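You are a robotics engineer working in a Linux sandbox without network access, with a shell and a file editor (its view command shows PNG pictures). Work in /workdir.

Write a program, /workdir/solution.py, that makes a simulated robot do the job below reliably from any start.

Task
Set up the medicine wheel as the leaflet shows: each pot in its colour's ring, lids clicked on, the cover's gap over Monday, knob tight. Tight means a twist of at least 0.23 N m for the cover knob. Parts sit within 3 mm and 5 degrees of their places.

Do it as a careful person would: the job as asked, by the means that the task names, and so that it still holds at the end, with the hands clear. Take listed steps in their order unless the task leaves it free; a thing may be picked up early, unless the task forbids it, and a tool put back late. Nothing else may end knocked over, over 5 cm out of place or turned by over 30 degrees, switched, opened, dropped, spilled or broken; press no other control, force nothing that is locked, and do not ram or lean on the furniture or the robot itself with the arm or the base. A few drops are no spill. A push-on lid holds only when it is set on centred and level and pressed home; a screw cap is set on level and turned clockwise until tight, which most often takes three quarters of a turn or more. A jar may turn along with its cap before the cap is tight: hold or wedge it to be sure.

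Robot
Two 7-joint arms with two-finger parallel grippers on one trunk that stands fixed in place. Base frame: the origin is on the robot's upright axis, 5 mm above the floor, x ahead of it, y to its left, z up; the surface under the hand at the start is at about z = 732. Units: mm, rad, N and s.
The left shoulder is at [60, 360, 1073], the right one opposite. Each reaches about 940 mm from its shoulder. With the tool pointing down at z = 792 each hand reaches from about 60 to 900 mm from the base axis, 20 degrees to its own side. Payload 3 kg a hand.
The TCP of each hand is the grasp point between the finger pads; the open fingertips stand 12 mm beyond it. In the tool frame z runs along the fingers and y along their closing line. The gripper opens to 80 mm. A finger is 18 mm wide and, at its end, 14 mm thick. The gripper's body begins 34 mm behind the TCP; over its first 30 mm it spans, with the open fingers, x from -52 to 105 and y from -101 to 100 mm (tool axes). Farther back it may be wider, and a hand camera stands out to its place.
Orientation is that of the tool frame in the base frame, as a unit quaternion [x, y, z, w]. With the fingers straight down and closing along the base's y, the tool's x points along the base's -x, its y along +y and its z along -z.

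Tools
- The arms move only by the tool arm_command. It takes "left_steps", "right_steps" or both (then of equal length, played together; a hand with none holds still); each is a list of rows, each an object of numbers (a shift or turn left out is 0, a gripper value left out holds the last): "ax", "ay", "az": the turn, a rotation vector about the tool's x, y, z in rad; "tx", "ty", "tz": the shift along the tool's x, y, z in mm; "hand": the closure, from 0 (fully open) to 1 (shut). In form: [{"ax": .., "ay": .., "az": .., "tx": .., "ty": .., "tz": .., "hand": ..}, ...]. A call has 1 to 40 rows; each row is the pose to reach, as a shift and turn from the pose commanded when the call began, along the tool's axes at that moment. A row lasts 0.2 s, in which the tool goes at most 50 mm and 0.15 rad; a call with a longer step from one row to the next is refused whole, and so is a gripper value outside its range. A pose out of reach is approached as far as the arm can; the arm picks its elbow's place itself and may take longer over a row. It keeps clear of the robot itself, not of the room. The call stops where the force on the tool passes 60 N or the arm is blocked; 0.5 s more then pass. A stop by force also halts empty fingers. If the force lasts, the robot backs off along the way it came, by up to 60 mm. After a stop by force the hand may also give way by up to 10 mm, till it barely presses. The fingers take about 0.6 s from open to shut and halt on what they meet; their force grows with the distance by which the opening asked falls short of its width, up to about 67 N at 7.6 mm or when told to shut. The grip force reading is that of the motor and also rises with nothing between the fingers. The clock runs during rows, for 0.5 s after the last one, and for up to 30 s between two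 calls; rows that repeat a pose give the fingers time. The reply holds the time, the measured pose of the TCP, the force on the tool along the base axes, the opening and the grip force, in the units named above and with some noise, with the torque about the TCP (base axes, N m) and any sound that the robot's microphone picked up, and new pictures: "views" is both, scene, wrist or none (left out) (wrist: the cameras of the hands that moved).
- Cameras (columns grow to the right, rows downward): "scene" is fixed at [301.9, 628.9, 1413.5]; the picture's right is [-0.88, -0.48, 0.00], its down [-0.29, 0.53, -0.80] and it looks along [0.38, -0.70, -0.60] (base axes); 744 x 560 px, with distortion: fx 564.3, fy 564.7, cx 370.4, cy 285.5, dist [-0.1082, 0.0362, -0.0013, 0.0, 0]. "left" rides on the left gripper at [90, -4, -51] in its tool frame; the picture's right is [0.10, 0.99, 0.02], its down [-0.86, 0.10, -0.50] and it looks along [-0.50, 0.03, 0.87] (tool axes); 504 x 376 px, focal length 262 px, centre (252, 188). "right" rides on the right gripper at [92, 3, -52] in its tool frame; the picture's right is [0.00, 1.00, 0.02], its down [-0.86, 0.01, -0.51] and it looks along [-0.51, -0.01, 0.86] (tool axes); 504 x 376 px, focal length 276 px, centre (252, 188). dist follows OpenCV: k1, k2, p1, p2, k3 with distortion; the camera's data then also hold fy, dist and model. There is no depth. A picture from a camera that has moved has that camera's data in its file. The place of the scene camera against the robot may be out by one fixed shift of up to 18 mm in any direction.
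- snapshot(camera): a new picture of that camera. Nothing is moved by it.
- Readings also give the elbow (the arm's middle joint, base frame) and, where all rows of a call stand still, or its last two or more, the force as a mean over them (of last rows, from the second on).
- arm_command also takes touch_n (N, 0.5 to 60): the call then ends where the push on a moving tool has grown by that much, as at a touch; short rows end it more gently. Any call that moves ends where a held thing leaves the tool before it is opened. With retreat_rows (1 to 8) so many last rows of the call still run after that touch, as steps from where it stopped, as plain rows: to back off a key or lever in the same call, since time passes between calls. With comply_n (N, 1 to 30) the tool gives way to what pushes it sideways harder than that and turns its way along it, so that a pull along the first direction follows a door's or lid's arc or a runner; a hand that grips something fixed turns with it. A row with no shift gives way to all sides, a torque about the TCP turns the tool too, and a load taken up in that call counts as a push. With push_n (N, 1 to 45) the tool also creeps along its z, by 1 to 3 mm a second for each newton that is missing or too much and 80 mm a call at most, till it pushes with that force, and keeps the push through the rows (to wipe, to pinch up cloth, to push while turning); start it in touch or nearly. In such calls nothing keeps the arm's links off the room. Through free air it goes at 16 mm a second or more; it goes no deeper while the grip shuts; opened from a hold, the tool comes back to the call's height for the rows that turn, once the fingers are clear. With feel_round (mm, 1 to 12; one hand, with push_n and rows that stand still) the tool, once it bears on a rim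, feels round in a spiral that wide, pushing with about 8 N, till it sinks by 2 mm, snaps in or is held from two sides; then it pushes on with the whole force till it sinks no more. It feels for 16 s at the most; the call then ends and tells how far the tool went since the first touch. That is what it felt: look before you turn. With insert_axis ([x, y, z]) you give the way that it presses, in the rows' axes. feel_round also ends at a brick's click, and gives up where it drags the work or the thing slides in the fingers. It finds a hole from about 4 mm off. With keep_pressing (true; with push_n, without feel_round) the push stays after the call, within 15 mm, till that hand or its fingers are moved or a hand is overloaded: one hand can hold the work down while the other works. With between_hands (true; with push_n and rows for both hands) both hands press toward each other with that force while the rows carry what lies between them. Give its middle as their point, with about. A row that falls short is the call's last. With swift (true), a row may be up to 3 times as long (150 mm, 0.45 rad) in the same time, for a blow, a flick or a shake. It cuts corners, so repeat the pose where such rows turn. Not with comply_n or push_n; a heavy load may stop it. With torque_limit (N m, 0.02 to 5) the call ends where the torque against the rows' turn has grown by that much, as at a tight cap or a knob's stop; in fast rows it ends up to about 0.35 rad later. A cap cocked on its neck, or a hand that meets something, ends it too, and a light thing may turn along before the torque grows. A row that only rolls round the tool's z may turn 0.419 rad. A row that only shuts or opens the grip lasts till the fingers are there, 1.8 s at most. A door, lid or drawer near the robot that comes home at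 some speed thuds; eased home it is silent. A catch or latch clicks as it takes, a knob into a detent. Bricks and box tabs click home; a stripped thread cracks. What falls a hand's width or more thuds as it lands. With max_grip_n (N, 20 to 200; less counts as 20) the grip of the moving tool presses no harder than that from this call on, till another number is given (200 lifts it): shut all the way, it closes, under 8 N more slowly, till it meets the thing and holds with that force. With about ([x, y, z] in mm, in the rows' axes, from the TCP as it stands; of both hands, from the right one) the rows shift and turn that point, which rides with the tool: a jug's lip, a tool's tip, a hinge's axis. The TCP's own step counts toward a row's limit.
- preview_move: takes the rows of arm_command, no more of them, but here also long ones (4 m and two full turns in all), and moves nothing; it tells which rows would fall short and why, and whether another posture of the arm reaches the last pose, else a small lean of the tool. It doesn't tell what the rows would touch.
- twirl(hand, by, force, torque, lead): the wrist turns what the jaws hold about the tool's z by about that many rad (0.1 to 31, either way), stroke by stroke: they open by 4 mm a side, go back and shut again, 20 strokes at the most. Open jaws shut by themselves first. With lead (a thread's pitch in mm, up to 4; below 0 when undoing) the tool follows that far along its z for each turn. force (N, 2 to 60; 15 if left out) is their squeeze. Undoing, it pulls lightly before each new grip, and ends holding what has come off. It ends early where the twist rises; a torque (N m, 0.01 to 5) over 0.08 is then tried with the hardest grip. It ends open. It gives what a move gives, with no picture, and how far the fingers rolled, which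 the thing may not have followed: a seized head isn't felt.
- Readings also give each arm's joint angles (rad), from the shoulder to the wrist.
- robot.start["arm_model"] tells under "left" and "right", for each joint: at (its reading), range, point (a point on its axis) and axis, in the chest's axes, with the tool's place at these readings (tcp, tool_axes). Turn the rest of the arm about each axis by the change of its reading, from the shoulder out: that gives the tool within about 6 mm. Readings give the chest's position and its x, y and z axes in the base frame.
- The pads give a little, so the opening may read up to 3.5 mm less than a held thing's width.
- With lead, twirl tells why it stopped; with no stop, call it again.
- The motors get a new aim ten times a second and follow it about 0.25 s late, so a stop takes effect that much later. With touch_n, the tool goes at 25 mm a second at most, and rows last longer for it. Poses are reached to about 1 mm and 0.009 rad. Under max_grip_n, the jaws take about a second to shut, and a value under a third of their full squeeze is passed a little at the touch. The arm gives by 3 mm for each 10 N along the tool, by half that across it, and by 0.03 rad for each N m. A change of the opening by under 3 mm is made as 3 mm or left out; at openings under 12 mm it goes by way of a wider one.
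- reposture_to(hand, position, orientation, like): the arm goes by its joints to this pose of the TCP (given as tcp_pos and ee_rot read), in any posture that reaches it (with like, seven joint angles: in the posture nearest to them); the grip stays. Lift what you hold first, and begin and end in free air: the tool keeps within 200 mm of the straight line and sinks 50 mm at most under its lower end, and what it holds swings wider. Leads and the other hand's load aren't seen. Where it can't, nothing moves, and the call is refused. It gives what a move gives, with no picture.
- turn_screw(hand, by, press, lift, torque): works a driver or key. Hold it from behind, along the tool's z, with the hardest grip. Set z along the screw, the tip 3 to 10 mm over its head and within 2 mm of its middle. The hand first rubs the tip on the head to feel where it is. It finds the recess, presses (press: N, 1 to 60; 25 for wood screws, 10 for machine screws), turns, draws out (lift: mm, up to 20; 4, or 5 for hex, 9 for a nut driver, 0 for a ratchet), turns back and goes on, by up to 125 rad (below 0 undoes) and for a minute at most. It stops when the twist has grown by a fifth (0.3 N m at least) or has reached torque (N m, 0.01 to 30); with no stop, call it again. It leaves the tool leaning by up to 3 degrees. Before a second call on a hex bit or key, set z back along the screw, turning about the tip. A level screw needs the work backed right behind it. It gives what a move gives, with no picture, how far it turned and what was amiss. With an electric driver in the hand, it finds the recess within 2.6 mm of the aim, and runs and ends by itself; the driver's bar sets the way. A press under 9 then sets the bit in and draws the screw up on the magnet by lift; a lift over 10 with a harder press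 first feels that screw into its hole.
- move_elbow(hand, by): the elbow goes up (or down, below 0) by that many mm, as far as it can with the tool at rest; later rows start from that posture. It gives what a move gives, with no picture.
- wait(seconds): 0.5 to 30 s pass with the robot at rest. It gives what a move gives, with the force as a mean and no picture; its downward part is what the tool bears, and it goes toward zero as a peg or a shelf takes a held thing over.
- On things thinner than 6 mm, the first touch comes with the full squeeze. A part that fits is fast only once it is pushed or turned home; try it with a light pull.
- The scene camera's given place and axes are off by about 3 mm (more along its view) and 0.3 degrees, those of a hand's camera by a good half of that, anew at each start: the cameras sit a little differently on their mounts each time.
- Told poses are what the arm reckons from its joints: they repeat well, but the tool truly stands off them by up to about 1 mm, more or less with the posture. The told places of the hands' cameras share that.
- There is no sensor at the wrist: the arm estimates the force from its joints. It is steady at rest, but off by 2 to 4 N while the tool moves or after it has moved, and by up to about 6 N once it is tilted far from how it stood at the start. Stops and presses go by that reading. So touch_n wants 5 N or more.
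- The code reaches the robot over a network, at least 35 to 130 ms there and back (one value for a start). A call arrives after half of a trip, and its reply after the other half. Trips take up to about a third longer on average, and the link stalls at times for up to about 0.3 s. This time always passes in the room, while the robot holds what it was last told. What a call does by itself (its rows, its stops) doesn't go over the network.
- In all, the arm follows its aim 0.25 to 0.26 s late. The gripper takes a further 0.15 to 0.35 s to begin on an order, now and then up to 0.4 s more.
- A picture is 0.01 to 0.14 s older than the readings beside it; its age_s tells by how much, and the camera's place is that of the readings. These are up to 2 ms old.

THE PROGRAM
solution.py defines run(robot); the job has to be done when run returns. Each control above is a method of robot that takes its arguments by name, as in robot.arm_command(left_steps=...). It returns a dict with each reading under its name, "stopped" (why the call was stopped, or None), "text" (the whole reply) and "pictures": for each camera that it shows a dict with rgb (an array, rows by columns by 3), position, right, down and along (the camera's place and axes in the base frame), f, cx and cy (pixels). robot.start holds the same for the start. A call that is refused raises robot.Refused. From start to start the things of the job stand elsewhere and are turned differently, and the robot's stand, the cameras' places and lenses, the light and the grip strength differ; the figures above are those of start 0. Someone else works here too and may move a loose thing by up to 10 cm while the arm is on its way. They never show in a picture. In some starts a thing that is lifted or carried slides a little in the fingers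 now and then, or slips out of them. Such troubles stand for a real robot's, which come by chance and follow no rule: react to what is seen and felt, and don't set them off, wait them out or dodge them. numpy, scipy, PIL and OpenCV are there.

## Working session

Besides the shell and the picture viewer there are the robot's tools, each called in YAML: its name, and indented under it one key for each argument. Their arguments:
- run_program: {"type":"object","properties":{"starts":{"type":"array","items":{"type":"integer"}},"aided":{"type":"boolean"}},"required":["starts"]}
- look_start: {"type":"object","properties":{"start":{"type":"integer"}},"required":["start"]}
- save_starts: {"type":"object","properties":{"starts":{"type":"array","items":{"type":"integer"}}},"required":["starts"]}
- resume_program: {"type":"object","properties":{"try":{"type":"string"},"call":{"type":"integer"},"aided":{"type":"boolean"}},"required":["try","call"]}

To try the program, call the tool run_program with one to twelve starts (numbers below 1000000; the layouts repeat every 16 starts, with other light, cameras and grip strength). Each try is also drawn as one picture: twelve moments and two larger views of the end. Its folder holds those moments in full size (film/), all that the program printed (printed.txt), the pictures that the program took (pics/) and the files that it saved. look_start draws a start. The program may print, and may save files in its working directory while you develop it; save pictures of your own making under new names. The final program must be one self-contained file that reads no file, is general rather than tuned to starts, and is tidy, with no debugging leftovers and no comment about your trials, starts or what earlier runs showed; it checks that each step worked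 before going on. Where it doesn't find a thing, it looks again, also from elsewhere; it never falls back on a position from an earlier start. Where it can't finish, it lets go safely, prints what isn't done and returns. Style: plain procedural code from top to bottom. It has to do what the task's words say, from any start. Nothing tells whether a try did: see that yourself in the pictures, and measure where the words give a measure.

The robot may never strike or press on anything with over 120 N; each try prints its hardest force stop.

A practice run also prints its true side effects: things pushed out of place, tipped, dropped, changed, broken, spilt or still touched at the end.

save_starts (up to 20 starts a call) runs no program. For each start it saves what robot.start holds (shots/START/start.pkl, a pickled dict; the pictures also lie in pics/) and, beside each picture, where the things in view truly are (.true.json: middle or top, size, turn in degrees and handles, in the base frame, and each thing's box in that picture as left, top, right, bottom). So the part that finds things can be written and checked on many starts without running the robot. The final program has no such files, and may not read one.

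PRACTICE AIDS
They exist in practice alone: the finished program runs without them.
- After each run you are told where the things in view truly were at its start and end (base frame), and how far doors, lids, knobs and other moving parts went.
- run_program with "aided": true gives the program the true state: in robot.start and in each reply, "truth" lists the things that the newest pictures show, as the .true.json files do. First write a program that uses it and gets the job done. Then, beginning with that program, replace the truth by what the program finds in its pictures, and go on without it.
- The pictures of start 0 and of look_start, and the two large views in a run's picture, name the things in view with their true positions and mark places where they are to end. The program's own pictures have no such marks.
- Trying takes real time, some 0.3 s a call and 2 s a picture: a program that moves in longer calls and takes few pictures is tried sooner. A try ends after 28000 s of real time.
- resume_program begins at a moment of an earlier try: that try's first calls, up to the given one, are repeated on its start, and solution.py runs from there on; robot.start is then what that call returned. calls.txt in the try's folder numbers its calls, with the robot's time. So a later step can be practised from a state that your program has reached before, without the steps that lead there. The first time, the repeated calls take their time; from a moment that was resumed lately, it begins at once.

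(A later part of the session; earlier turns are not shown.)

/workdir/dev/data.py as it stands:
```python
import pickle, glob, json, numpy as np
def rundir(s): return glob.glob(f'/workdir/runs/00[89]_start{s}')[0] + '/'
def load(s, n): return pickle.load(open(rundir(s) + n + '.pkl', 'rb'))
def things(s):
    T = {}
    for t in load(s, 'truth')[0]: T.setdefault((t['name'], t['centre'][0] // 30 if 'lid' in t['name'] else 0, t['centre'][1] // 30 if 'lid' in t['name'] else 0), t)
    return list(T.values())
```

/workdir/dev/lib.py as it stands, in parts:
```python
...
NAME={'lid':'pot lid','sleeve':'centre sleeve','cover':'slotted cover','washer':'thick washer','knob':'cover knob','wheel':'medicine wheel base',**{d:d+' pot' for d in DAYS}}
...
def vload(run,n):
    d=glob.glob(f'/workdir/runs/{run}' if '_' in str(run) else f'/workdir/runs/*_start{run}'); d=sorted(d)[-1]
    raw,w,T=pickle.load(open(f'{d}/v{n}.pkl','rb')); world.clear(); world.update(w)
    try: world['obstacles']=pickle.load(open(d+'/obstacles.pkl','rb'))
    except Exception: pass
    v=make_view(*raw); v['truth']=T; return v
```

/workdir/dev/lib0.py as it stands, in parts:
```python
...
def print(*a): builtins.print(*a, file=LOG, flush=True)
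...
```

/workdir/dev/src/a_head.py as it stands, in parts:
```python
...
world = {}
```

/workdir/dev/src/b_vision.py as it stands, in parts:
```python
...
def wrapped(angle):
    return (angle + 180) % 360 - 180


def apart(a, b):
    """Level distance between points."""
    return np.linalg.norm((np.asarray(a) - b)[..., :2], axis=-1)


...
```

View /workdir/v/m.png

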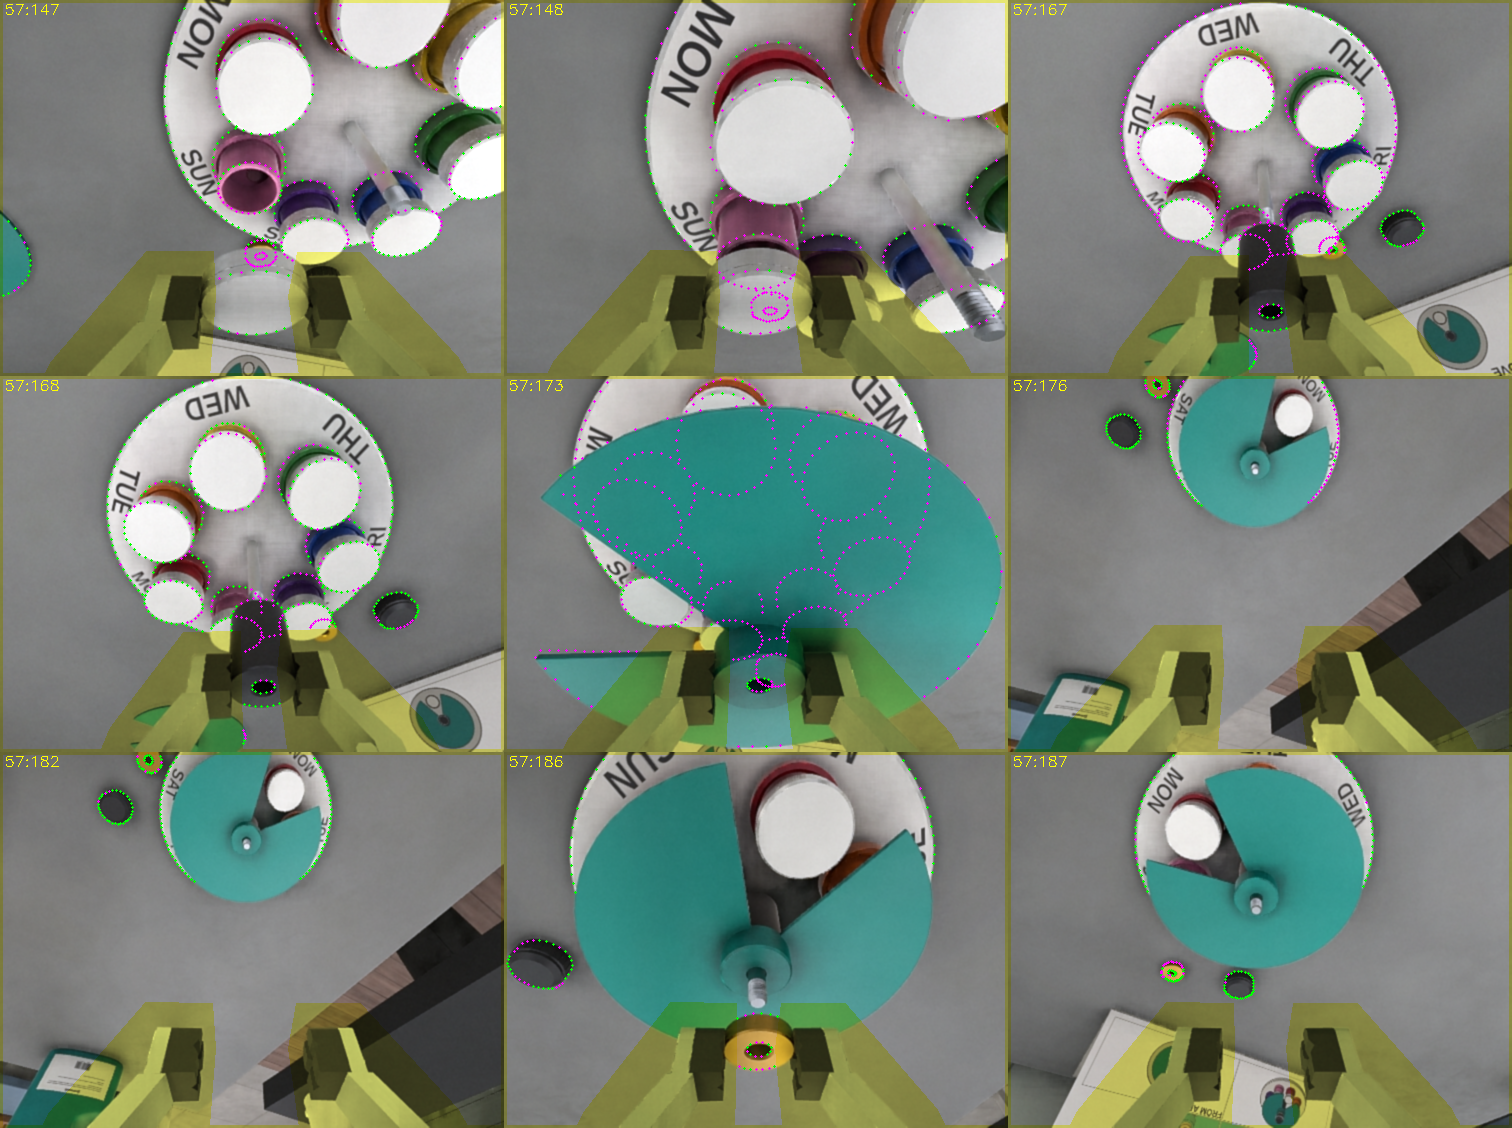

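```bash
cd /workdir; for s in 52 58; do echo == $s; grep -n "STOP\|LOST\|SOUND\|slip\|insert\|FELT" runs/011_start$s/log.txt | grep -v "sank" | cut -c1-150 | head -64; done; grep -B2 -A1 "left the tool" runs/011_start5[28]/replies.txt | cut -c18-330
```

```text
== 52
8:[153s c115 v62] slip green [-0.21  0.32  0.29 -0.39] 0.9
11:[159s c119 v63] insert green 0.34 [-0.6  0.   1.2]
18:[176s c133 v68] slip yellow [-0.45 -0.1  -0.33 -0.19] 0.95
21:[181s c137 v69] insert yellow -0.18 [0.4 0.  1.3]
28:[194s c149 v73] STOP stopped in row 5 (left hand): the held thing left the tool; the commanded pose is now the measured one
29:[195s c149 v73] LOST blue
40:[218s c169 v81] slip blue [-0.02  0.11 -0.58 -0.2 ] 0.95
43:[223s c173 v82] insert blue -0.19 [-1.5  0.9  0.1]
50:[236s c185 v86] STOP stopped in row 5 (left hand): the held thing left the tool; the commanded pose is now the measured one
51:[237s c185 v86] LOST red
57:[252s c199 v91] slip red [-0.52  0.25  0.01 -1.48] 0.85
60:[258s c203 v92] insert red 0.25 [-0.1  1.1  1.7]
67:[274s c217 v97] slip orange [-0.04  0.43  0.17 -0.48] 0.75
70:[279s c221 v98] insert orange 0.34 [0.3 0.4 1.2]
77:[296s c235 v103] slip pink [ 0.09  0.17  0.33 -0.51] 0.9
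80:[302s c239 v104] insert pink -0.12 [-0.1 -0.4  1.3]
87:[318s c253 v109] slip purple [ 0.16  0.64  0.07 -0.7 ] 0.65
90:[324s c257 v110] insert purple -0.05 [-1.2 -1.1  2.1]
97:[344s c272 v115] slip lid [-0.14  0.14  0.23  0.09] 0.75
106:[374s c293 v122] slip lid [-0.11 -0.07  0.05  0.  ] 0.79
109:[379s c297 v123] insert lid -1.02 [-1.6  0.5  1.1]
116:[400s c312 v128] slip lid [-0.45 -0.1   0.16  0.12] 0.62
119:[405s c316 v129] insert lid -0.73 [-1.1  0.4  1.5]
126:[423s c331 v134] slip lid [-0.2   0.08  0.13 -0.17] 0.75
129:[428s c335 v135] insert lid -1.21 [-1.1  1.5  1.2]
136:[447s c350 v140] slip lid [ 1.91  0.11 -0.35 -3.62] 0.88
139:[452s c354 v141] insert lid -1.14 [0.2 0.2 3.2]
146:[477s c370 v146] slip lid [-0.04 -0.12 -0.01 -0.1 ] 0.83
149:[482s c374 v147] insert lid -1.08 [-1.2  0.9 -0.6]
156:[501s c389 v152] slip lid [-0.07 -0.12  0.21 -0.42] 0.57
165:[532s c410 v159] slip lid [-0.7   0.25 -0.94  1.1 ] 1.0
168:[537s c414 v160] insert lid -1.6 [-1.6 -0.7  0.4]
175:[563s c430 v165] slip lid [ 2.35  0.01  0.05 -4.09] 0.81
178:[568s c434 v166] insert lid -1.73 [-0.6  0.   2.3]
185:[585s c448 v171] slip sleeve [0.21 0.03 0.1  0.24] 0.89
188:[592s c452 v172] insert sleeve 0.14 [-0.2 -0.4  1.5]
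195:[615s c467 v177] slip cover [ 1.18 -0.05 -0.86  0.28] 0.79
196:[620s c470 v177] insert cover -0.08 [-0.2 -0.5 -0.9]
205:[636s c485 v182] STOP stopped in row 5 (right hand): the held thing left the tool; the commanded pose is now the measured one
206:[637s c485 v182] LOST washer
== 58
9:[175s c127 v68] slip yellow [ 0.13  0.12  0.18 -0.29] 1.0
12:[179s c131 v69] insert yellow 7.96 [ 0.5 -1.8  1. ]
13:[197s c132 v69] FELT yellow -1.04
20:[213s c146 v74] slip pink [ 0.36  0.01 -0.16  0.57] 1.0
23:[218s c150 v75] insert pink 0.15 [-0.7 -0.5  2.4]
30:[234s c164 v80] slip red [0.17 0.16 0.31 0.57] 1.0
33:[240s c168 v81] insert red 0.07 [-0.5 -1.   2.1]
40:[256s c182 v86] slip orange [ 0.31 -0.21 -0.16  0.18] 0.9
43:[261s c186 v87] insert orange 0.11 [ 1.3 -1.   2.5]
50:[278s c200 v92] slip purple [ 0.02  0.07  0.07 -0.7 ] 1.0
53:[283s c204 v93] insert purple 7.76 [ 1.1 -1.8  1.7]
54:[296s c205 v93] FELT purple 0.26
62:[312s c219 v98] slip green [0.57 0.22 0.05 0.77] 0.7
65:[317s c223 v99] insert green 0.15 [ 0.6 -0.4  2.1]
72:[329s c235 v103] STOP stopped in row 5 (left hand): the held thing left the tool; the commanded pose is now the measured one
73:[330s c235 v103] LOST blue
79:[347s c249 v108] slip blue [-0.37  0.26 -0.18 -0.59] 1.0
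82:[352s c253 v109] insert blue -0.12 [ 2.  -2.4  3.9]
89:[372s c268 v114] slip lid [-0.53 -0.08  0.12 -0.22] 0.75
98:[402s c289 v121] slip lid [ 1.88 -0.08 -0.23 -3.74] 0.87
107:[431s c310 v128] slip lid [ 1.31 -0.15  0.1  -3.12] 0.93
116:[462s c331 v135] slip lid [ 1.67 -0.05 -0.5  -3.86] 0.93
125:[492s c352 v142] slip lid [ 1.57  0.01 -0.17 -3.78] 1.0
128:[496s c356 v143] insert lid -0.1 [-0.3 -0.3  3.2]
136:[523s c377 v148] slip lid [-0.39  0.42  0.03 -0.05] 0.88
140:[528s c381 v149] insert lid 0.13 [-0.4 -1.4  1. ]
148:[558s c403 v154] slip lid [-0.41 -0.11  0.42 -0.18] 1.0
151:[562s c407 v155] insert lid 3.98 [ 0.  -1.7  1. ]
152:[579s c408 v155] FELT lid 0.68
160:[606s c429 v160] slip lid [-0.35  0.06  0.5  -0.11] 0.88
163:[611s c433 v161] insert lid 0.6 [0.4 0.1 3.6]
171:[642s c455 v166] slip lid [-0.57  0.06  0.02 -0.07] 0.94
175:[646s c459 v167] insert lid 5.3 [ 0.2 -1.3  1.6]
177:[656s c460 v167] FELT lid 1.1
185:[681s c481 v172] slip lid [-1.6   0.15  0.64  2.11] 0.88
188:[686s c485 v173] insert lid -0.29 [ 0.  -1.6  2.6]
196:[716s c507 v178] slip lid [-0.28  0.09  1.92  3.35] 0.87
199:[721s c511 v179] insert lid 2.22 [ 0.6 -1.1  3.5]
207:[744s c531 v184] slip sleeve [ 0.26  0.28 -0.08  0.15] 0.83
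210:[752s c535 v185] insert sleeve -0.2 [-0.3 -1.2  2.2]
217:[773s c550 v190] slip cover [-0.13 -0.21 -0.18 -0.17] 0.79
218:[778s c553 v190] insert cover 1.28 [-0.2 -0.5  4. ]
227:[800s c570 v196] slip washer [ 0.05  0.12 -0.14  0.44] 0.75
235:[828s c589 v202] slip washer [-0.14 -0.02 -0.01  0.17] 0.76
243:[859s c608 v208] slip washer [-0.17  0.15  0.12  0.36] 0.79
251:[891s c627 v214] slip washer [ 0.02 -0.14  0.08 -0.06] 0.79
259:[921s c646 v220] slip washer [-0.46 -0.21 -0.05 -0.11] 0.84
267:[951s c665 v226] slip washer [-0.09 -0.24  0.18 -0.06] 0.8
275:[979s c684 v232] slip washer [ 0.2  -0.03 -0.22  0.51] 0.88
283:[1008s c703 v238] slip washer [-0.5  -0.15  0.17  0.01] 0.8
291:[1037s c722 v244] slip washer [ 0.21 -0.23  0.11  0.03] 0.8
replies.txt-146 191.8 left 7 {'touch_n': 7} [502.2, 181.5, 810.7] F [0.4, 0.8, 1.6] T [0.05, -0.05, 0.02] gap 42.2 q [0.12, 0.326, 0.23, 2.463, -0.201, 0.37, 0.942] []
replies.txt-147 193.5 left 1 {'max_grip_n': 30} [502.2, 181.5, 810.7] F [0.3, 0.9, 1.4] T [0.04, -0.05, 0.02] gap 33.5 q [0.12, 0.326, 0.23, 2.463, -0.202, 0.37, 0.942] []
replies.txt:149 195.1 left 5 {} [501.7, 182.1, 899.4] F [-0.9, -0.4, 0.0] T [0.06, -0.07, -0.11] gap 0.0 q [0.075, 0.084, 0.304, 2.478, -0.045, 0.581, 0.829] ['stopped in row 5 (left hand): the held thing left the tool; the commanded pose is now the measured one']
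replies.txt-150 196.2 left 1 {'max_grip_n': 30} [501.7, 182.1, 899.5] F [-1.1, -0.5, 0.1] T [0.08, -0.08, -0.1] gap 42.0 q [0.075, 0.084, 0.304, 2.478, -0.045, 0.581, 0.829] []

replies.txt-182 233.8 left 7 {'touch_n': 7} [721.7, 104.1, 810.4] F [-0.9, -0.5, 2.2] T [0.12, -0.11, 0.07] gap 42.2 q [0.068, 0.874, 0.372, 1.503, -0.389, 0.838, -0.119] []
replies.txt-183 235.5 left 1 {'max_grip_n': 30} [721.6, 105.0, 810.6] F [-1.1, 2.1, 0.4] T [-0.09, -0.15, -0.04] gap 34.5 q [0.061, 0.873, 0.379, 1.506, -0.382, 0.836, -0.127] []
replies.txt:185 236.8 left 5 {} [720.9, 104.9, 900.7] F [-1.0, 1.0, 1.7] T [-0.03, -0.09, -0.07] gap 3.5 q [0.035, 0.721, 0.417, 1.524, -0.325, 0.96, -0.147] ['stopped in row 5 (left hand): the held thing left the tool; the commanded pose is now the measured one']
replies.txt-186 238.2 left 1 {'max_grip_n': 30} [721.1, 104.9, 900.3] F [-0.8, -0.4, -0.4] T [0.09, -0.05, -0.03] gap 42.2 q [0.035, 0.723, 0.417, 1.522, -0.325, 0.962, -0.147] []

replies.txt-482 634.5 right 1 {} [699.9, -329.0, 793.0] F [-1.5, -0.1, -0.7] T [0.06, -0.02, -0.18] gap 33.5 q [0.501, 0.764, -0.48, 1.812, 0.525, 0.702, -0.628] []
replies.txt-483 635.7 right 1 {'max_grip_n': 30} [699.9, -329.0, 793.0] F [-1.5, 0.0, -0.6] T [0.05, -0.02, -0.19] gap 25.2 q [0.501, 0.764, -0.48, 1.812, 0.525, 0.7, -0.628] []
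replies.txt:485 637.4 right 5 {} [700.6, -329.8, 904.4] F [-1.6, 0.2, -1.8] T [-0.01, -0.13, -0.12] gap 0.0 q [0.562, 0.555, -0.569, 1.84, 0.387, 0.862, -0.548] ['stopped in row 5 (right hand): the held thing left the tool; the commanded pose is now the measured one']
replies.txt-486 638.6 right 1 {'max_grip_n': 30} [700.7, -329.7, 904.6] F [-1.6, 0.2, -1.5] T [-0.02, -0.14, -0.14] gap 33.0 q [0.562, 0.555, -0.569, 1.84, 0.387, 0.862, -0.548] []

replies.txt-232 327.0 left 6 {'touch_n': 7} [724.6, 156.1, 672.2] F [-0.5, -2.0, 2.2] T [0.25, -0.01, 0.26] gap 40.2 q [0.239, 1.096, 0.068, 1.431, -0.11, 0.623, 0.429] []
replies.txt-233 328.6 left 1 {'max_grip_n': 30} [724.6, 156.2, 672.2] F [-0.5, -2.0, 2.1] T [0.24, 0.01, 0.25] gap 31.9 q [0.239, 1.096, 0.068, 1.431, -0.11, 0.623, 0.429] []
replies.txt:235 330.5 left 5 {} [724.3, 155.7, 776.2] F [0.9, -0.5, 0.2] T [0.12, 0.22, -0.09] gap 22.1 q [0.23, 0.857, 0.08, 1.567, -0.096, 0.723, 0.424] ['stopped in row 5 (left hand): the held thing left the tool; the commanded pose is now the measured one']
replies.txt-236 332.1 left 1 {'max_grip_n': 30} [724.3, 155.6, 776.2] F [0.9, -0.7, 0.1] T [0.13, 0.24, -0.08] gap 40.0 q [0.23, 0.857, 0.08, 1.567, -0.096, 0.723, 0.424] []
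```

```bash
cd /workdir/dev; cat > a1.py <<'E'
from lib import *
import re
np.set_printoptions(precision=2,suppress=True,linewidth=200)
for s in sys.argv[1:]:
    d=sorted(glob.glob(f'/workdir/runs/*_start{s}'))[-1]
    for l in open(d+'/log.txt'):
        m=re.match(r'\[\d+s c\d+ v(\d+)\] insert (\w+) (\S+)',l)
        if not m: continue
        v=vload(s,m[1]); L=world[v['hand']]['load']; T=v['truth']
        if isinstance(T,dict): T=list(T.values())[0]
        if isinstance(T,dict): T=T['things']
        foot=v['tcp']+v['tool']@L['hold'][:3]
        w=[t for t in T if t['name']==NAME['wheel']]; p=[t for t in T if t['name']==NAME[L['kind']] and apart(t['centre'],foot)<10]
        if not w or not p: print(s,m[1],m[2],'no truth'); continue
        ew=np.array(w[0]['centre'][:2])-world['wheel'][:2]; ep=np.array(p[0]['centre'][:2])-foot[:2]
        e=np.append(ep-ew,0)
        print(s,m[1],v['hand'],m[2],m[3],'wheel err',ew,'part err',ep,'rel(tool)',(e@v['tool'])[:2],'yaw err',round(wrapped(w[0]['yaw']-90-world['monday']),2),world[v['hand']]['pose'][3:])
    print(world['mount'],world['scale'],w[0])
E
OMP_NUM_THREADS=1 python3 a1.py 57 58 52
```

```text
57 63 right blue 7.07 wheel err [ 0.38 -0.31] part err [0.21 0.92] rel(tool) [-0.99  0.75] yaw err 0.26 [60.77  0.  ]
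57 69 right purple 0.21 wheel err [0.43 0.37] part err [ 0.1  -0.14] rel(tool) [ 0.11 -0.6 ] yaw err 0.03 [-23.13   0.  ]
57 75 right red 7.37 wheel err [0.31 0.53] part err [ 1.2  -0.35] rel(tool) [-1.22 -0.3 ] yaw err 0.15 [-31.06   0.  ]
57 81 right yellow 0.29 wheel err [0.01 0.01] part err [-0.49  0.36] rel(tool) [0.16 0.59] yaw err 0.44 [40.62  0.  ]
57 87 left green 7.92 wheel err [-0.54 -0.95] part err [-0.12 -0.95] rel(tool) [-0.41  0.09] yaw err 0.36 [-11.43   0.  ]
57 93 left pink 0.47 wheel err [-0.59 -0.87] part err [ 0.26 -0.36] rel(tool) [-0.96  0.04] yaw err 0.52 [ 28.54 -16.  ]
57 99 left orange 7.58 wheel err [-0.23 -0.65] part err [ 0.07 -1.04] rel(tool) [-0.44  0.2 ] yaw err 0.46 [-75.47 -16.  ]
57 105 left lid 1.71 wheel err [-0.65 -0.97] part err [ 0.68 -0.5 ] rel(tool) [-1.26  0.64] yaw err 0.61 [-7.48  0.  ]
57 118 left lid 0.43 wheel err [ 0.14 -0.39] part err [-0.57 -0.52] rel(tool) [-0.15 -0.71] yaw err 0.4 [-91.41   0.  ]
57 124 lid no truth
57 130 left lid 0.03 wheel err [-0.35 -0.27] part err [ 0.26 -0.85] rel(tool) [-0.83  0.17] yaw err -0.51 [-55.42   0.  ]
57 136 right lid 0.48 wheel err [0.35 1.12] part err [ 0.28 -0.5 ] rel(tool) [-0.87 -1.36] yaw err -0.54 [-35.45   0.  ]
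57 142 right lid 1.85 wheel err [-0.03  0.74] part err [0.76 0.52] rel(tool) [-0.69 -0.43] yaw err -0.4 [16.42  0.  ]
57 162 lid no truth
57 168 left sleeve 66.98 wheel err [-0.14 -0.48] part err [ 0.62 -0.73] rel(tool) [-0.77  0.18] yaw err -0.62 [-31.52   0.  ]
57 173 right cover 30.73 wheel err [-0.01 -0.42] part err [0.41 3.87] rel(tool) [-1.86  3.89] yaw err -0.6 [20.  0.]
{'left': array([ 0.35, -2.38, -1.4 ,  0.19,  0.04,  0.06]), 'right': array([ 0.52, -0.77,  0.28,  0.13,  0.01,  0.02])} [0.95 0.88] {'name': 'medicine wheel base', 'centre': [578.0, -1.0, 731.0], 'size': [198.0, 198.0, 80.0], 'yaw': -6.0, 'tilt': 0, 'foot_top_z': [692.0, 771.0]}
58 69 left yellow 7.96 wheel err [-0.24 -1.29] part err [-0.   -0.54] rel(tool) [-0.13  0.78] yaw err -0.24 [-8.75  0.  ]
58 75 left pink 0.15 wheel err [-0.27 -0.64] part err [-0.31 -0.3 ] rel(tool) [0.24 0.26] yaw err 0.37 [-34.42   0.  ]
58 81 left red 0.07 wheel err [-0.47 -0.44] part err [-0.09 -0.94] rel(tool) [-0.61 -0.11] yaw err 0.34 [-42.37   0.  ]
58 87 left orange 0.11 wheel err [-0.34 -0.51] part err [ 0.89 -0.63] rel(tool) [-1.22  0.19] yaw err 0.37 [-14.42   0.  ]
58 93 left purple 7.76 wheel err [-0.24 -0.45] part err [-0.68 -0.38] rel(tool) [ 0.35 -0.27] yaw err 0.39 [-46.43   0.  ]
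58 99 left green 0.15 wheel err [-0.35 -0.11] part err [ 0.25 -0.38] rel(tool) [-0.52  0.4 ] yaw err -0.35 [-61.64   0.  ]
58 109 left blue -0.12 wheel err [-0.51 -0.24] part err [-0.19 -1.08] rel(tool) [-0.6   0.68] yaw err -0.31 [-117.62    0.  ]
58 143 left lid -0.1 wheel err [-0.76 -0.64] part err [-0.2  -1.03] rel(tool) [-0.4   0.56] yaw err -0.24 [-89.74   0.  ]
58 149 left lid 0.13 wheel err [-0.4  -0.49] part err [ 0.22 -0.23] rel(tool) [-0.65  0.19] yaw err -0.14 [6.51 0.  ]
58 155 lid no truth
58 161 left lid 0.6 wheel err [ 0.23 -1.  ] part err [ 0.37 -1.39] rel(tool) [-0.42  0.01] yaw err -0.35 [-71.48   0.  ]
58 167 lid no truth
58 173 right lid -0.29 wheel err [-0.12 -1.25] part err [-0.37 -0.57] rel(tool) [0.07 0.72] yaw err 0.0 [14.83  0.  ]
58 179 left lid 2.22 wheel err [ 0.52 -0.57] part err [ 0.21 -1.3 ] rel(tool) [-0.3  -0.73] yaw err -0.28 [-44.94   8.  ]
58 185 left sleeve -0.2 wheel err [ 0.5  -1.36] part err [ 0.63 -0.99] rel(tool) [-0.02  0.39] yaw err -0.21 [-16.71   0.  ]
58 190 right cover 1.28 wheel err [ 0.4  -1.21] part err [ 3.03 -2.25] rel(tool) [-2.36 -1.56] yaw err -0.15 [11.77  0.  ]
{'left': array([-2.38, -1.72,  0.65,  0.04, -0.13,  0.04]), 'right': array([-0.89,  0.3 ,  1.02,  0.09,  0.09, -0.  ])} [0.96 0.99] {'name': 'medicine wheel base', 'centre': [523.0, 14.0, 688.0], 'size': [201.0, 201.0, 90.0], 'yaw': -119.0, 'tilt': 0, 'foot_top_z': [643.0, 733.0]}
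52 63 left green 0.34 wheel err [-0.04 -0.17] part err [0.6  0.05] rel(tool) [-0.54  0.41] yaw err -0.35 [-17.65   0.  ]
52 69 left yellow -0.18 wheel err [-0.31  0.01] part err [0.3  0.88] rel(tool) [-1.    0.38] yaw err -0.46 [34.38  0.  ]
52 82 left blue -0.19 wheel err [-0.06  0.01] part err [-0.01  0.46] rel(tool) [-0.24  0.39] yaw err -0.38 [26.5  0. ]
52 92 left red 0.25 wheel err [-0.14 -0.24] part err [-0.01 -0.2 ] rel(tool) [-0.08  0.11] yaw err -0.36 [-37.61   0.  ]
52 98 left orange 0.34 wheel err [-0.44 -0.39] part err [-0.26 -0.89] rel(tool) [-0.53 -0.01] yaw err -0.35 [-69.7   0. ]
52 104 left pink -0.12 wheel err [ 0.02 -0.26] part err [1.03 0.3 ] rel(tool) [-0.85  0.79] yaw err -0.25 [-13.68   0.  ]
52 110 left purple -0.05 wheel err [-0.5  -0.51] part err [-0.15 -0.65] rel(tool) [-0.35  0.12] yaw err -0.22 [-41.73   0.  ]
52 123 left lid -1.02 wheel err [-0.34  0.22] part err [0.15 0.69] rel(tool) [-0.54  0.41] yaw err -0.29 [6.33 0.  ]
52 129 lid no truth
52 135 lid no truth
52 141 left lid -1.14 wheel err [-0.4  -0.09] part err [-0.48  0.57] rel(tool) [0.31 0.58] yaw err -0.22 [-21.78   0.  ]
52 147 right lid -1.08 wheel err [0.36 0.06] part err [ 0.37 -0.26] rel(tool) [ 0.03 -0.32] yaw err -0.32 [6.18 8.  ]
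52 160 right lid -1.6 wheel err [-0.05 -0.42] part err [-0.13 -0.15] rel(tool) [0.23 0.16] yaw err -0.15 [-37.75   0.  ]
52 166 left lid -1.73 wheel err [-0.32 -0.42] part err [-0.02 -0.45] rel(tool) [0.01 0.29] yaw err -0.25 [-97.79   8.  ]
52 172 left sleeve 0.14 wheel err [-0.15 -0.19] part err [-0.08  0.34] rel(tool) [0.13 0.52] yaw err -0.4 [-21.79   0.  ]
52 177 right cover -0.08 wheel err [-0.49 -0.13] part err [ 0.72 -4.51] rel(tool) [-0.05 -4.54] yaw err -0.31 [14.99 16.  ]
{'left': array([-0.28, -1.37, -1.  ,  0.14,  0.04,  0.03]), 'right': array([-1.69, -0.41,  2.23,  0.11,  0.03,  0.01])} [1.02 1.08] {'name': 'medicine wheel base', 'centre': [440.0, -24.0, 829.0], 'size': [213.0, 213.0, 99.0], 'yaw': -172.0, 'tilt': 0, 'foot_top_z': [780.0, 878.0]}
```

```bash
cd /workdir; ls runs/007_start13 runs/006_start13 | head -40; tail -40 runs/007_start13/printed.txt | cut -c1-260; tail -30 runs/007_start13/log.txt 2>/dev/null | cut -c1-260; grep "feel_round" runs/011_start5[78]/replies.txt | sed 's/q \[[^]]*\]//' | cut -c18-520
```

```text
runs/006_start13:
calls.txt
film
film.png
knob3.pkl
log.txt
pics
printed.txt
solution.py

runs/007_start13:
calls.txt
film
film.png
k0.pkl
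k1.pkl
k2.pkl
k3.pkl
k4.pkl
log.txt
pics
printed.txt
solution.py
[('medicine wheel base', [598.0, 20.0, 769.0], -93.0, 0), ('slotted cover', [601.0, 20.0, 787.0], -93.0, 0), ('thick washer', [598.0, 20.0, 799.0], -116.0, 0)]
open 310.6 [597.2, 20.3, 817.5] F [-0.7, 0.8, 0.1] T [-0.06, -0.11, -0.24] gap 49.8 0.0 []
up 311.3 [597.4, 20.3, 819.4] F [-0.7, 0.9, -0.3] T [-0.01, -0.08, -0.15] gap 49.8 0.0 []
real 29.706126928329468
grip 319.9 [596.9, 20.8, 818.0] F [-0.1, 1.4, -0.1] T [-0.15, -0.11, -0.04] gap 33.8 52.0 []
turn 322.4 [597.2, 21.3, 817.5] F [-4.2, -3.0, 8.9] T [-0.02, -0.12, -0.12] gap 33.8 51.6 []
[('medicine wheel base', [597.0, 20.0, 769.0], -93.0, 0), ('slotted cover', [601.0, 20.0, 787.0], -93.0, 0), ('thick washer', [597.0, 20.0, 799.0], -116.0, 0)]
turn 324.2 [597.1, 21.3, 817.4] F [-1.0, 1.4, -0.4] T [-0.61, -0.5, -0.39] gap 33.8 52.0 ['stopped in row 4 (right hand): the torque grew by the amount asked; the commanded pose is now the measured one']
[('medicine wheel base', [597.0, 20.0, 769.0], -92.0, 0), ('slotted cover', [601.0, 20.0, 787.0], -92.0, 0), ('thick washer', [597.0, 20.0, 799.0], -115.0, 0)]
more 324.9 [597.5, 21.2, 817.4] F [0.5, 1.0, 0.1] T [-0.69, -0.65, -0.31] gap 33.8 52.5 []
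[('medicine wheel base', [597.0, 20.0, 769.0], -93.0, 0), ('slotted cover', [601.0, 20.0, 787.0], -93.0, 0), ('thick washer', [597.0, 20.0, 799.0], -116.0, 0)]
more 325.7 [597.4, 21.4, 817.3] F [-2.5, 1.9, 1.0] T [-0.13, -0.32, 0.18] gap 33.8 51.9 []
[('medicine wheel base', [597.0, 20.0, 769.0], -95.0, 0), ('slotted cover', [601.0, 20.0, 787.0], -95.0, 0), ('thick washer', [597.0, 20.0, 799.0], -117.0, 0)]
more 326.6 [597.1, 21.7, 817.3] F [-2.8, 0.9, 0.9] T [-0.22, -0.22, 0.1] gap 33.8 51.4 []
[('medicine wheel base', [597.0, 21.0, 769.0], -96.0, 0), ('slotted cover', [601.0, 20.0, 787.0], -96.0, 0), ('thick washer', [597.0, 21.0, 799.0], -119.0, 0)]
more 327.4 [597.3, 21.7, 817.3] F [0.1, 3.1, -1.9] T [-0.2, -0.14, -0.19] gap 33.8 51.4 []
[('medicine wheel base', [597.0, 21.0, 769.0], -98.0, 0), ('slotted cover', [601.0, 20.0, 787.0], -98.0, 0), ('thick washer', [597.0, 21.0, 799.0], -120.0, 0)]
more 328.3 [597.6, 21.0, 817.2] F [-1.4, -0.6, 1.8] T [-0.05, -0.46, -0.26] gap 33.8 51.8 []
[('medicine wheel base', [597.0, 20.0, 769.0], -100.0, 0), ('slotted cover', [601.0, 19.0, 787.0], -100.0, 0), ('thick washer', [597.0, 20.0, 799.0], -122.0, 0)]
more 329.1 [597.8, 20.7, 817.2] F [-0.7, 0.0, 0.7] T [-0.58, -0.82, -0.17] gap 33.8 51.9 []
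[('medicine wheel base', [598.0, 20.0, 769.0], -101.0, 0), ('slotted cover', [601.0, 19.0, 787.0], -101.0, 0), ('thick washer', [598.0, 20.0, 799.0], -124.0, 0)]
more 329.8 [598.0, 20.9, 817.2] F [2.4, -1.1, -1.4] T [0.3, -0.32, -0.28] gap 33.8 52.5 []
[('medicine wheel base', [598.0, 20.0, 769.0], -103.0, 0), ('slotted cover', [602.0, 19.0, 787.0], -103.0, 0), ('thick washer', [598.0, 20.0, 799.0], -125.0, 0)]
more 330.6 [597.2, 21.0, 817.2] F [-1.1, -2.6, 2.9] T [0.81, 0.52, 0.45] gap 33.8 52.3 []
[('medicine wheel base', [597.0, 20.0, 769.0], -104.0, 0), ('slotted cover', [601.0, 19.0, 787.0], -104.0, 0), ('thick washer', [597.0, 20.0, 799.0], -127.0, 0)]
open 331.8 [597.1, 21.1, 817.2] F [0.3, -0.2, -0.9] T [0.29, -0.06, -0.21] gap 49.8 0.2 []
up 332.5 [597.2, 20.9, 819.6] F [0.2, -0.2, -2.1] T [0.26, 0.0, -0.13] gap 49.8 0.2 []
real 28.327696084976196
twirl 346.1 [597.1, 20.8, 819.1] F [0.5, 0.0, -1.0] T [-0.05, 0.01, -0.39] gap 51.8 0.0 ['fingers rolled: 0.017', 'strokes: 2', 'stopped: the twist at the wrist rose to the torque asked for']
[('medicine wheel base', [597.0, 20.0, 769.0], -112.0, 0), ('slotted cover', [601.0, 19.0, 787.0], -112.0, 0), ('thick washer', [597.0, 20.0, 799.0], -135.0, 0)]
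replies.txt:120 148.6 right 3 {'push_n': 8, 'feel_round': 4, 'insert_axis': [np.float64(1.2246467991473535e-16), np.float64(-0.0), np.float64(1.0)]} [597.2, 52.3, 730.7] F [0.6, 1.0, 0.5] T [-0.18, 0.11, 0.11] gap 31.0  ['the right tool went since the first touch: [-0.6, -0.6, -7.1]', 'stopped in row 3 (right hand): it sank and bears again, or is held from two sides; the commanded pose is now the measured one']
replies.txt:157 208.2 right 3 {'push_n': 8, 'feel_round': 4, 'insert_axis': [np.float64(1.224646799147353e-16), np.float64(6.162975822039155e-33), np.float64(1.0)]} [569.6, -59.3, 730.0] F [2.4, 1.2, 6.6] T [-0.21, -0.24, -0.02] gap 30.7  ['the right tool went since the first touch: [-0.1, -0.4, -0.1]']
replies.txt:195 255.8 left 3 {'push_n': 8, 'feel_round': 4, 'insert_axis': [np.float64(1.224646799147353e-16), np.float64(-0.0), np.float64(0.9999999999999999)]} [555.4, 54.8, 730.7] F [1.8, -1.8, 1.1] T [0.12, 0.27, -0.04] gap 31.0  ['the left tool went since the first touch: [-0.3, 0.4, -7.4]', 'stopped in row 3 (left hand): it sank and bears again, or is held from two sides; the commanded pose is now the measured one']
replies.txt:232 300.7 left 3 {'push_n': 8, 'feel_round': 4, 'insert_axis': [np.float64(-0.275637355816999), np.float64(-0.0), np.float64(0.9612616959383187)]} [527.3, -32.6, 732.7] F [-0.1, -0.8, 1.6] T [-0.04, 0.07, -0.1] gap 31.4  ['the left tool went since the first touch: [-0.5, 0.7, -7.1]', 'stopped in row 3 (left hand): it sank and bears again, or is held from two sides; the commanded pose is now the measured one']
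replies.txt:502 634.9 left 3 {'push_n': 8, 'feel_round': 4, 'insert_axis': [np.float64(1.2246467991473532e-16), np.float64(-0.0), np.float64(1.0)]} [577.8, -0.4, 740.2] F [1.6, -0.7, 0.4] T [0.08, 0.4, -0.09] gap 23.8  ['the left tool went since the first touch: [-0.4, 0.3, -66.6]', 'stopped in row 3 (left hand): it sank and bears again, or is held from two sides; the commanded pose is now the measured one']
replies.txt:521 662.6 right 3 {'push_n': 8, 'feel_round': 4, 'insert_axis': [np.float64(1.2246467991473535e-16), np.float64(3.0814879110195774e-33), np.float64(1.0)]} [577.8, -1.2, 757.1] F [-2.3, 1.4, -0.3] T [-0.16, -0.3, 0.11] gap 29.4  ['the right tool went since the first touch: [-0.5, -0.3, -30.3]', 'stopped in row 3 (right hand): it sank and bears again, or is held from two sides; the commanded pose is now the measured one']
replies.txt:132 196.7 left 3 {'push_n': 8, 'feel_round': 4, 'insert_axis': [np.float64(1.2246467991473532e-16), np.float64(-0.0), np.float64(1.0)]} [561.5, 54.1, 684.4] F [-0.5, -9.0, 9.7] T [-0.07, 0.0, 0.05] gap 31.9  ['the left tool went since the first touch: [-9.6, 2.5, -1.0]']
replies.txt:205 296.3 left 3 {'push_n': 8, 'feel_round': 4, 'insert_axis': [np.float64(1.2246467991473532e-16), np.float64(-0.0), np.float64(0.9999999999999999)]} [506.5, -42.9, 685.7] F [-4.6, -7.1, 11.3] T [0.01, 0.2, 0.08] gap 31.3  ['the left tool went since the first touch: [-4.5, 7.7, -0.1]']
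replies.txt:408 579.2 left 3 {'push_n': 8, 'feel_round': 4, 'insert_axis': [np.float64(1.2246467991473532e-16), np.float64(6.162975822039155e-33), np.float64(1.0)]} [579.7, 13.2, 699.0] F [3.0, -1.7, 9.3] T [0.29, 0.21, 0.23] gap 36.7  ['the left tool went since the first touch: [-4.5, 4.3, 0.8]']
replies.txt:460 655.9 right 3 {'push_n': 8, 'feel_round': 4, 'insert_axis': [np.float64(1.2246467991473532e-16), np.float64(-0.0), np.float64(1.0)]} [512.5, 75.1, 700.1] F [1.3, -1.9, 4.6] T [-0.22, 0.16, 0.09] gap 37.0  ['the right tool went since the first touch: [-0.7, -1.1, -3.7]', 'stopped in row 3 (right hand): it sank and bears again, or is held from two sides; the commanded pose is now the measured one']
```

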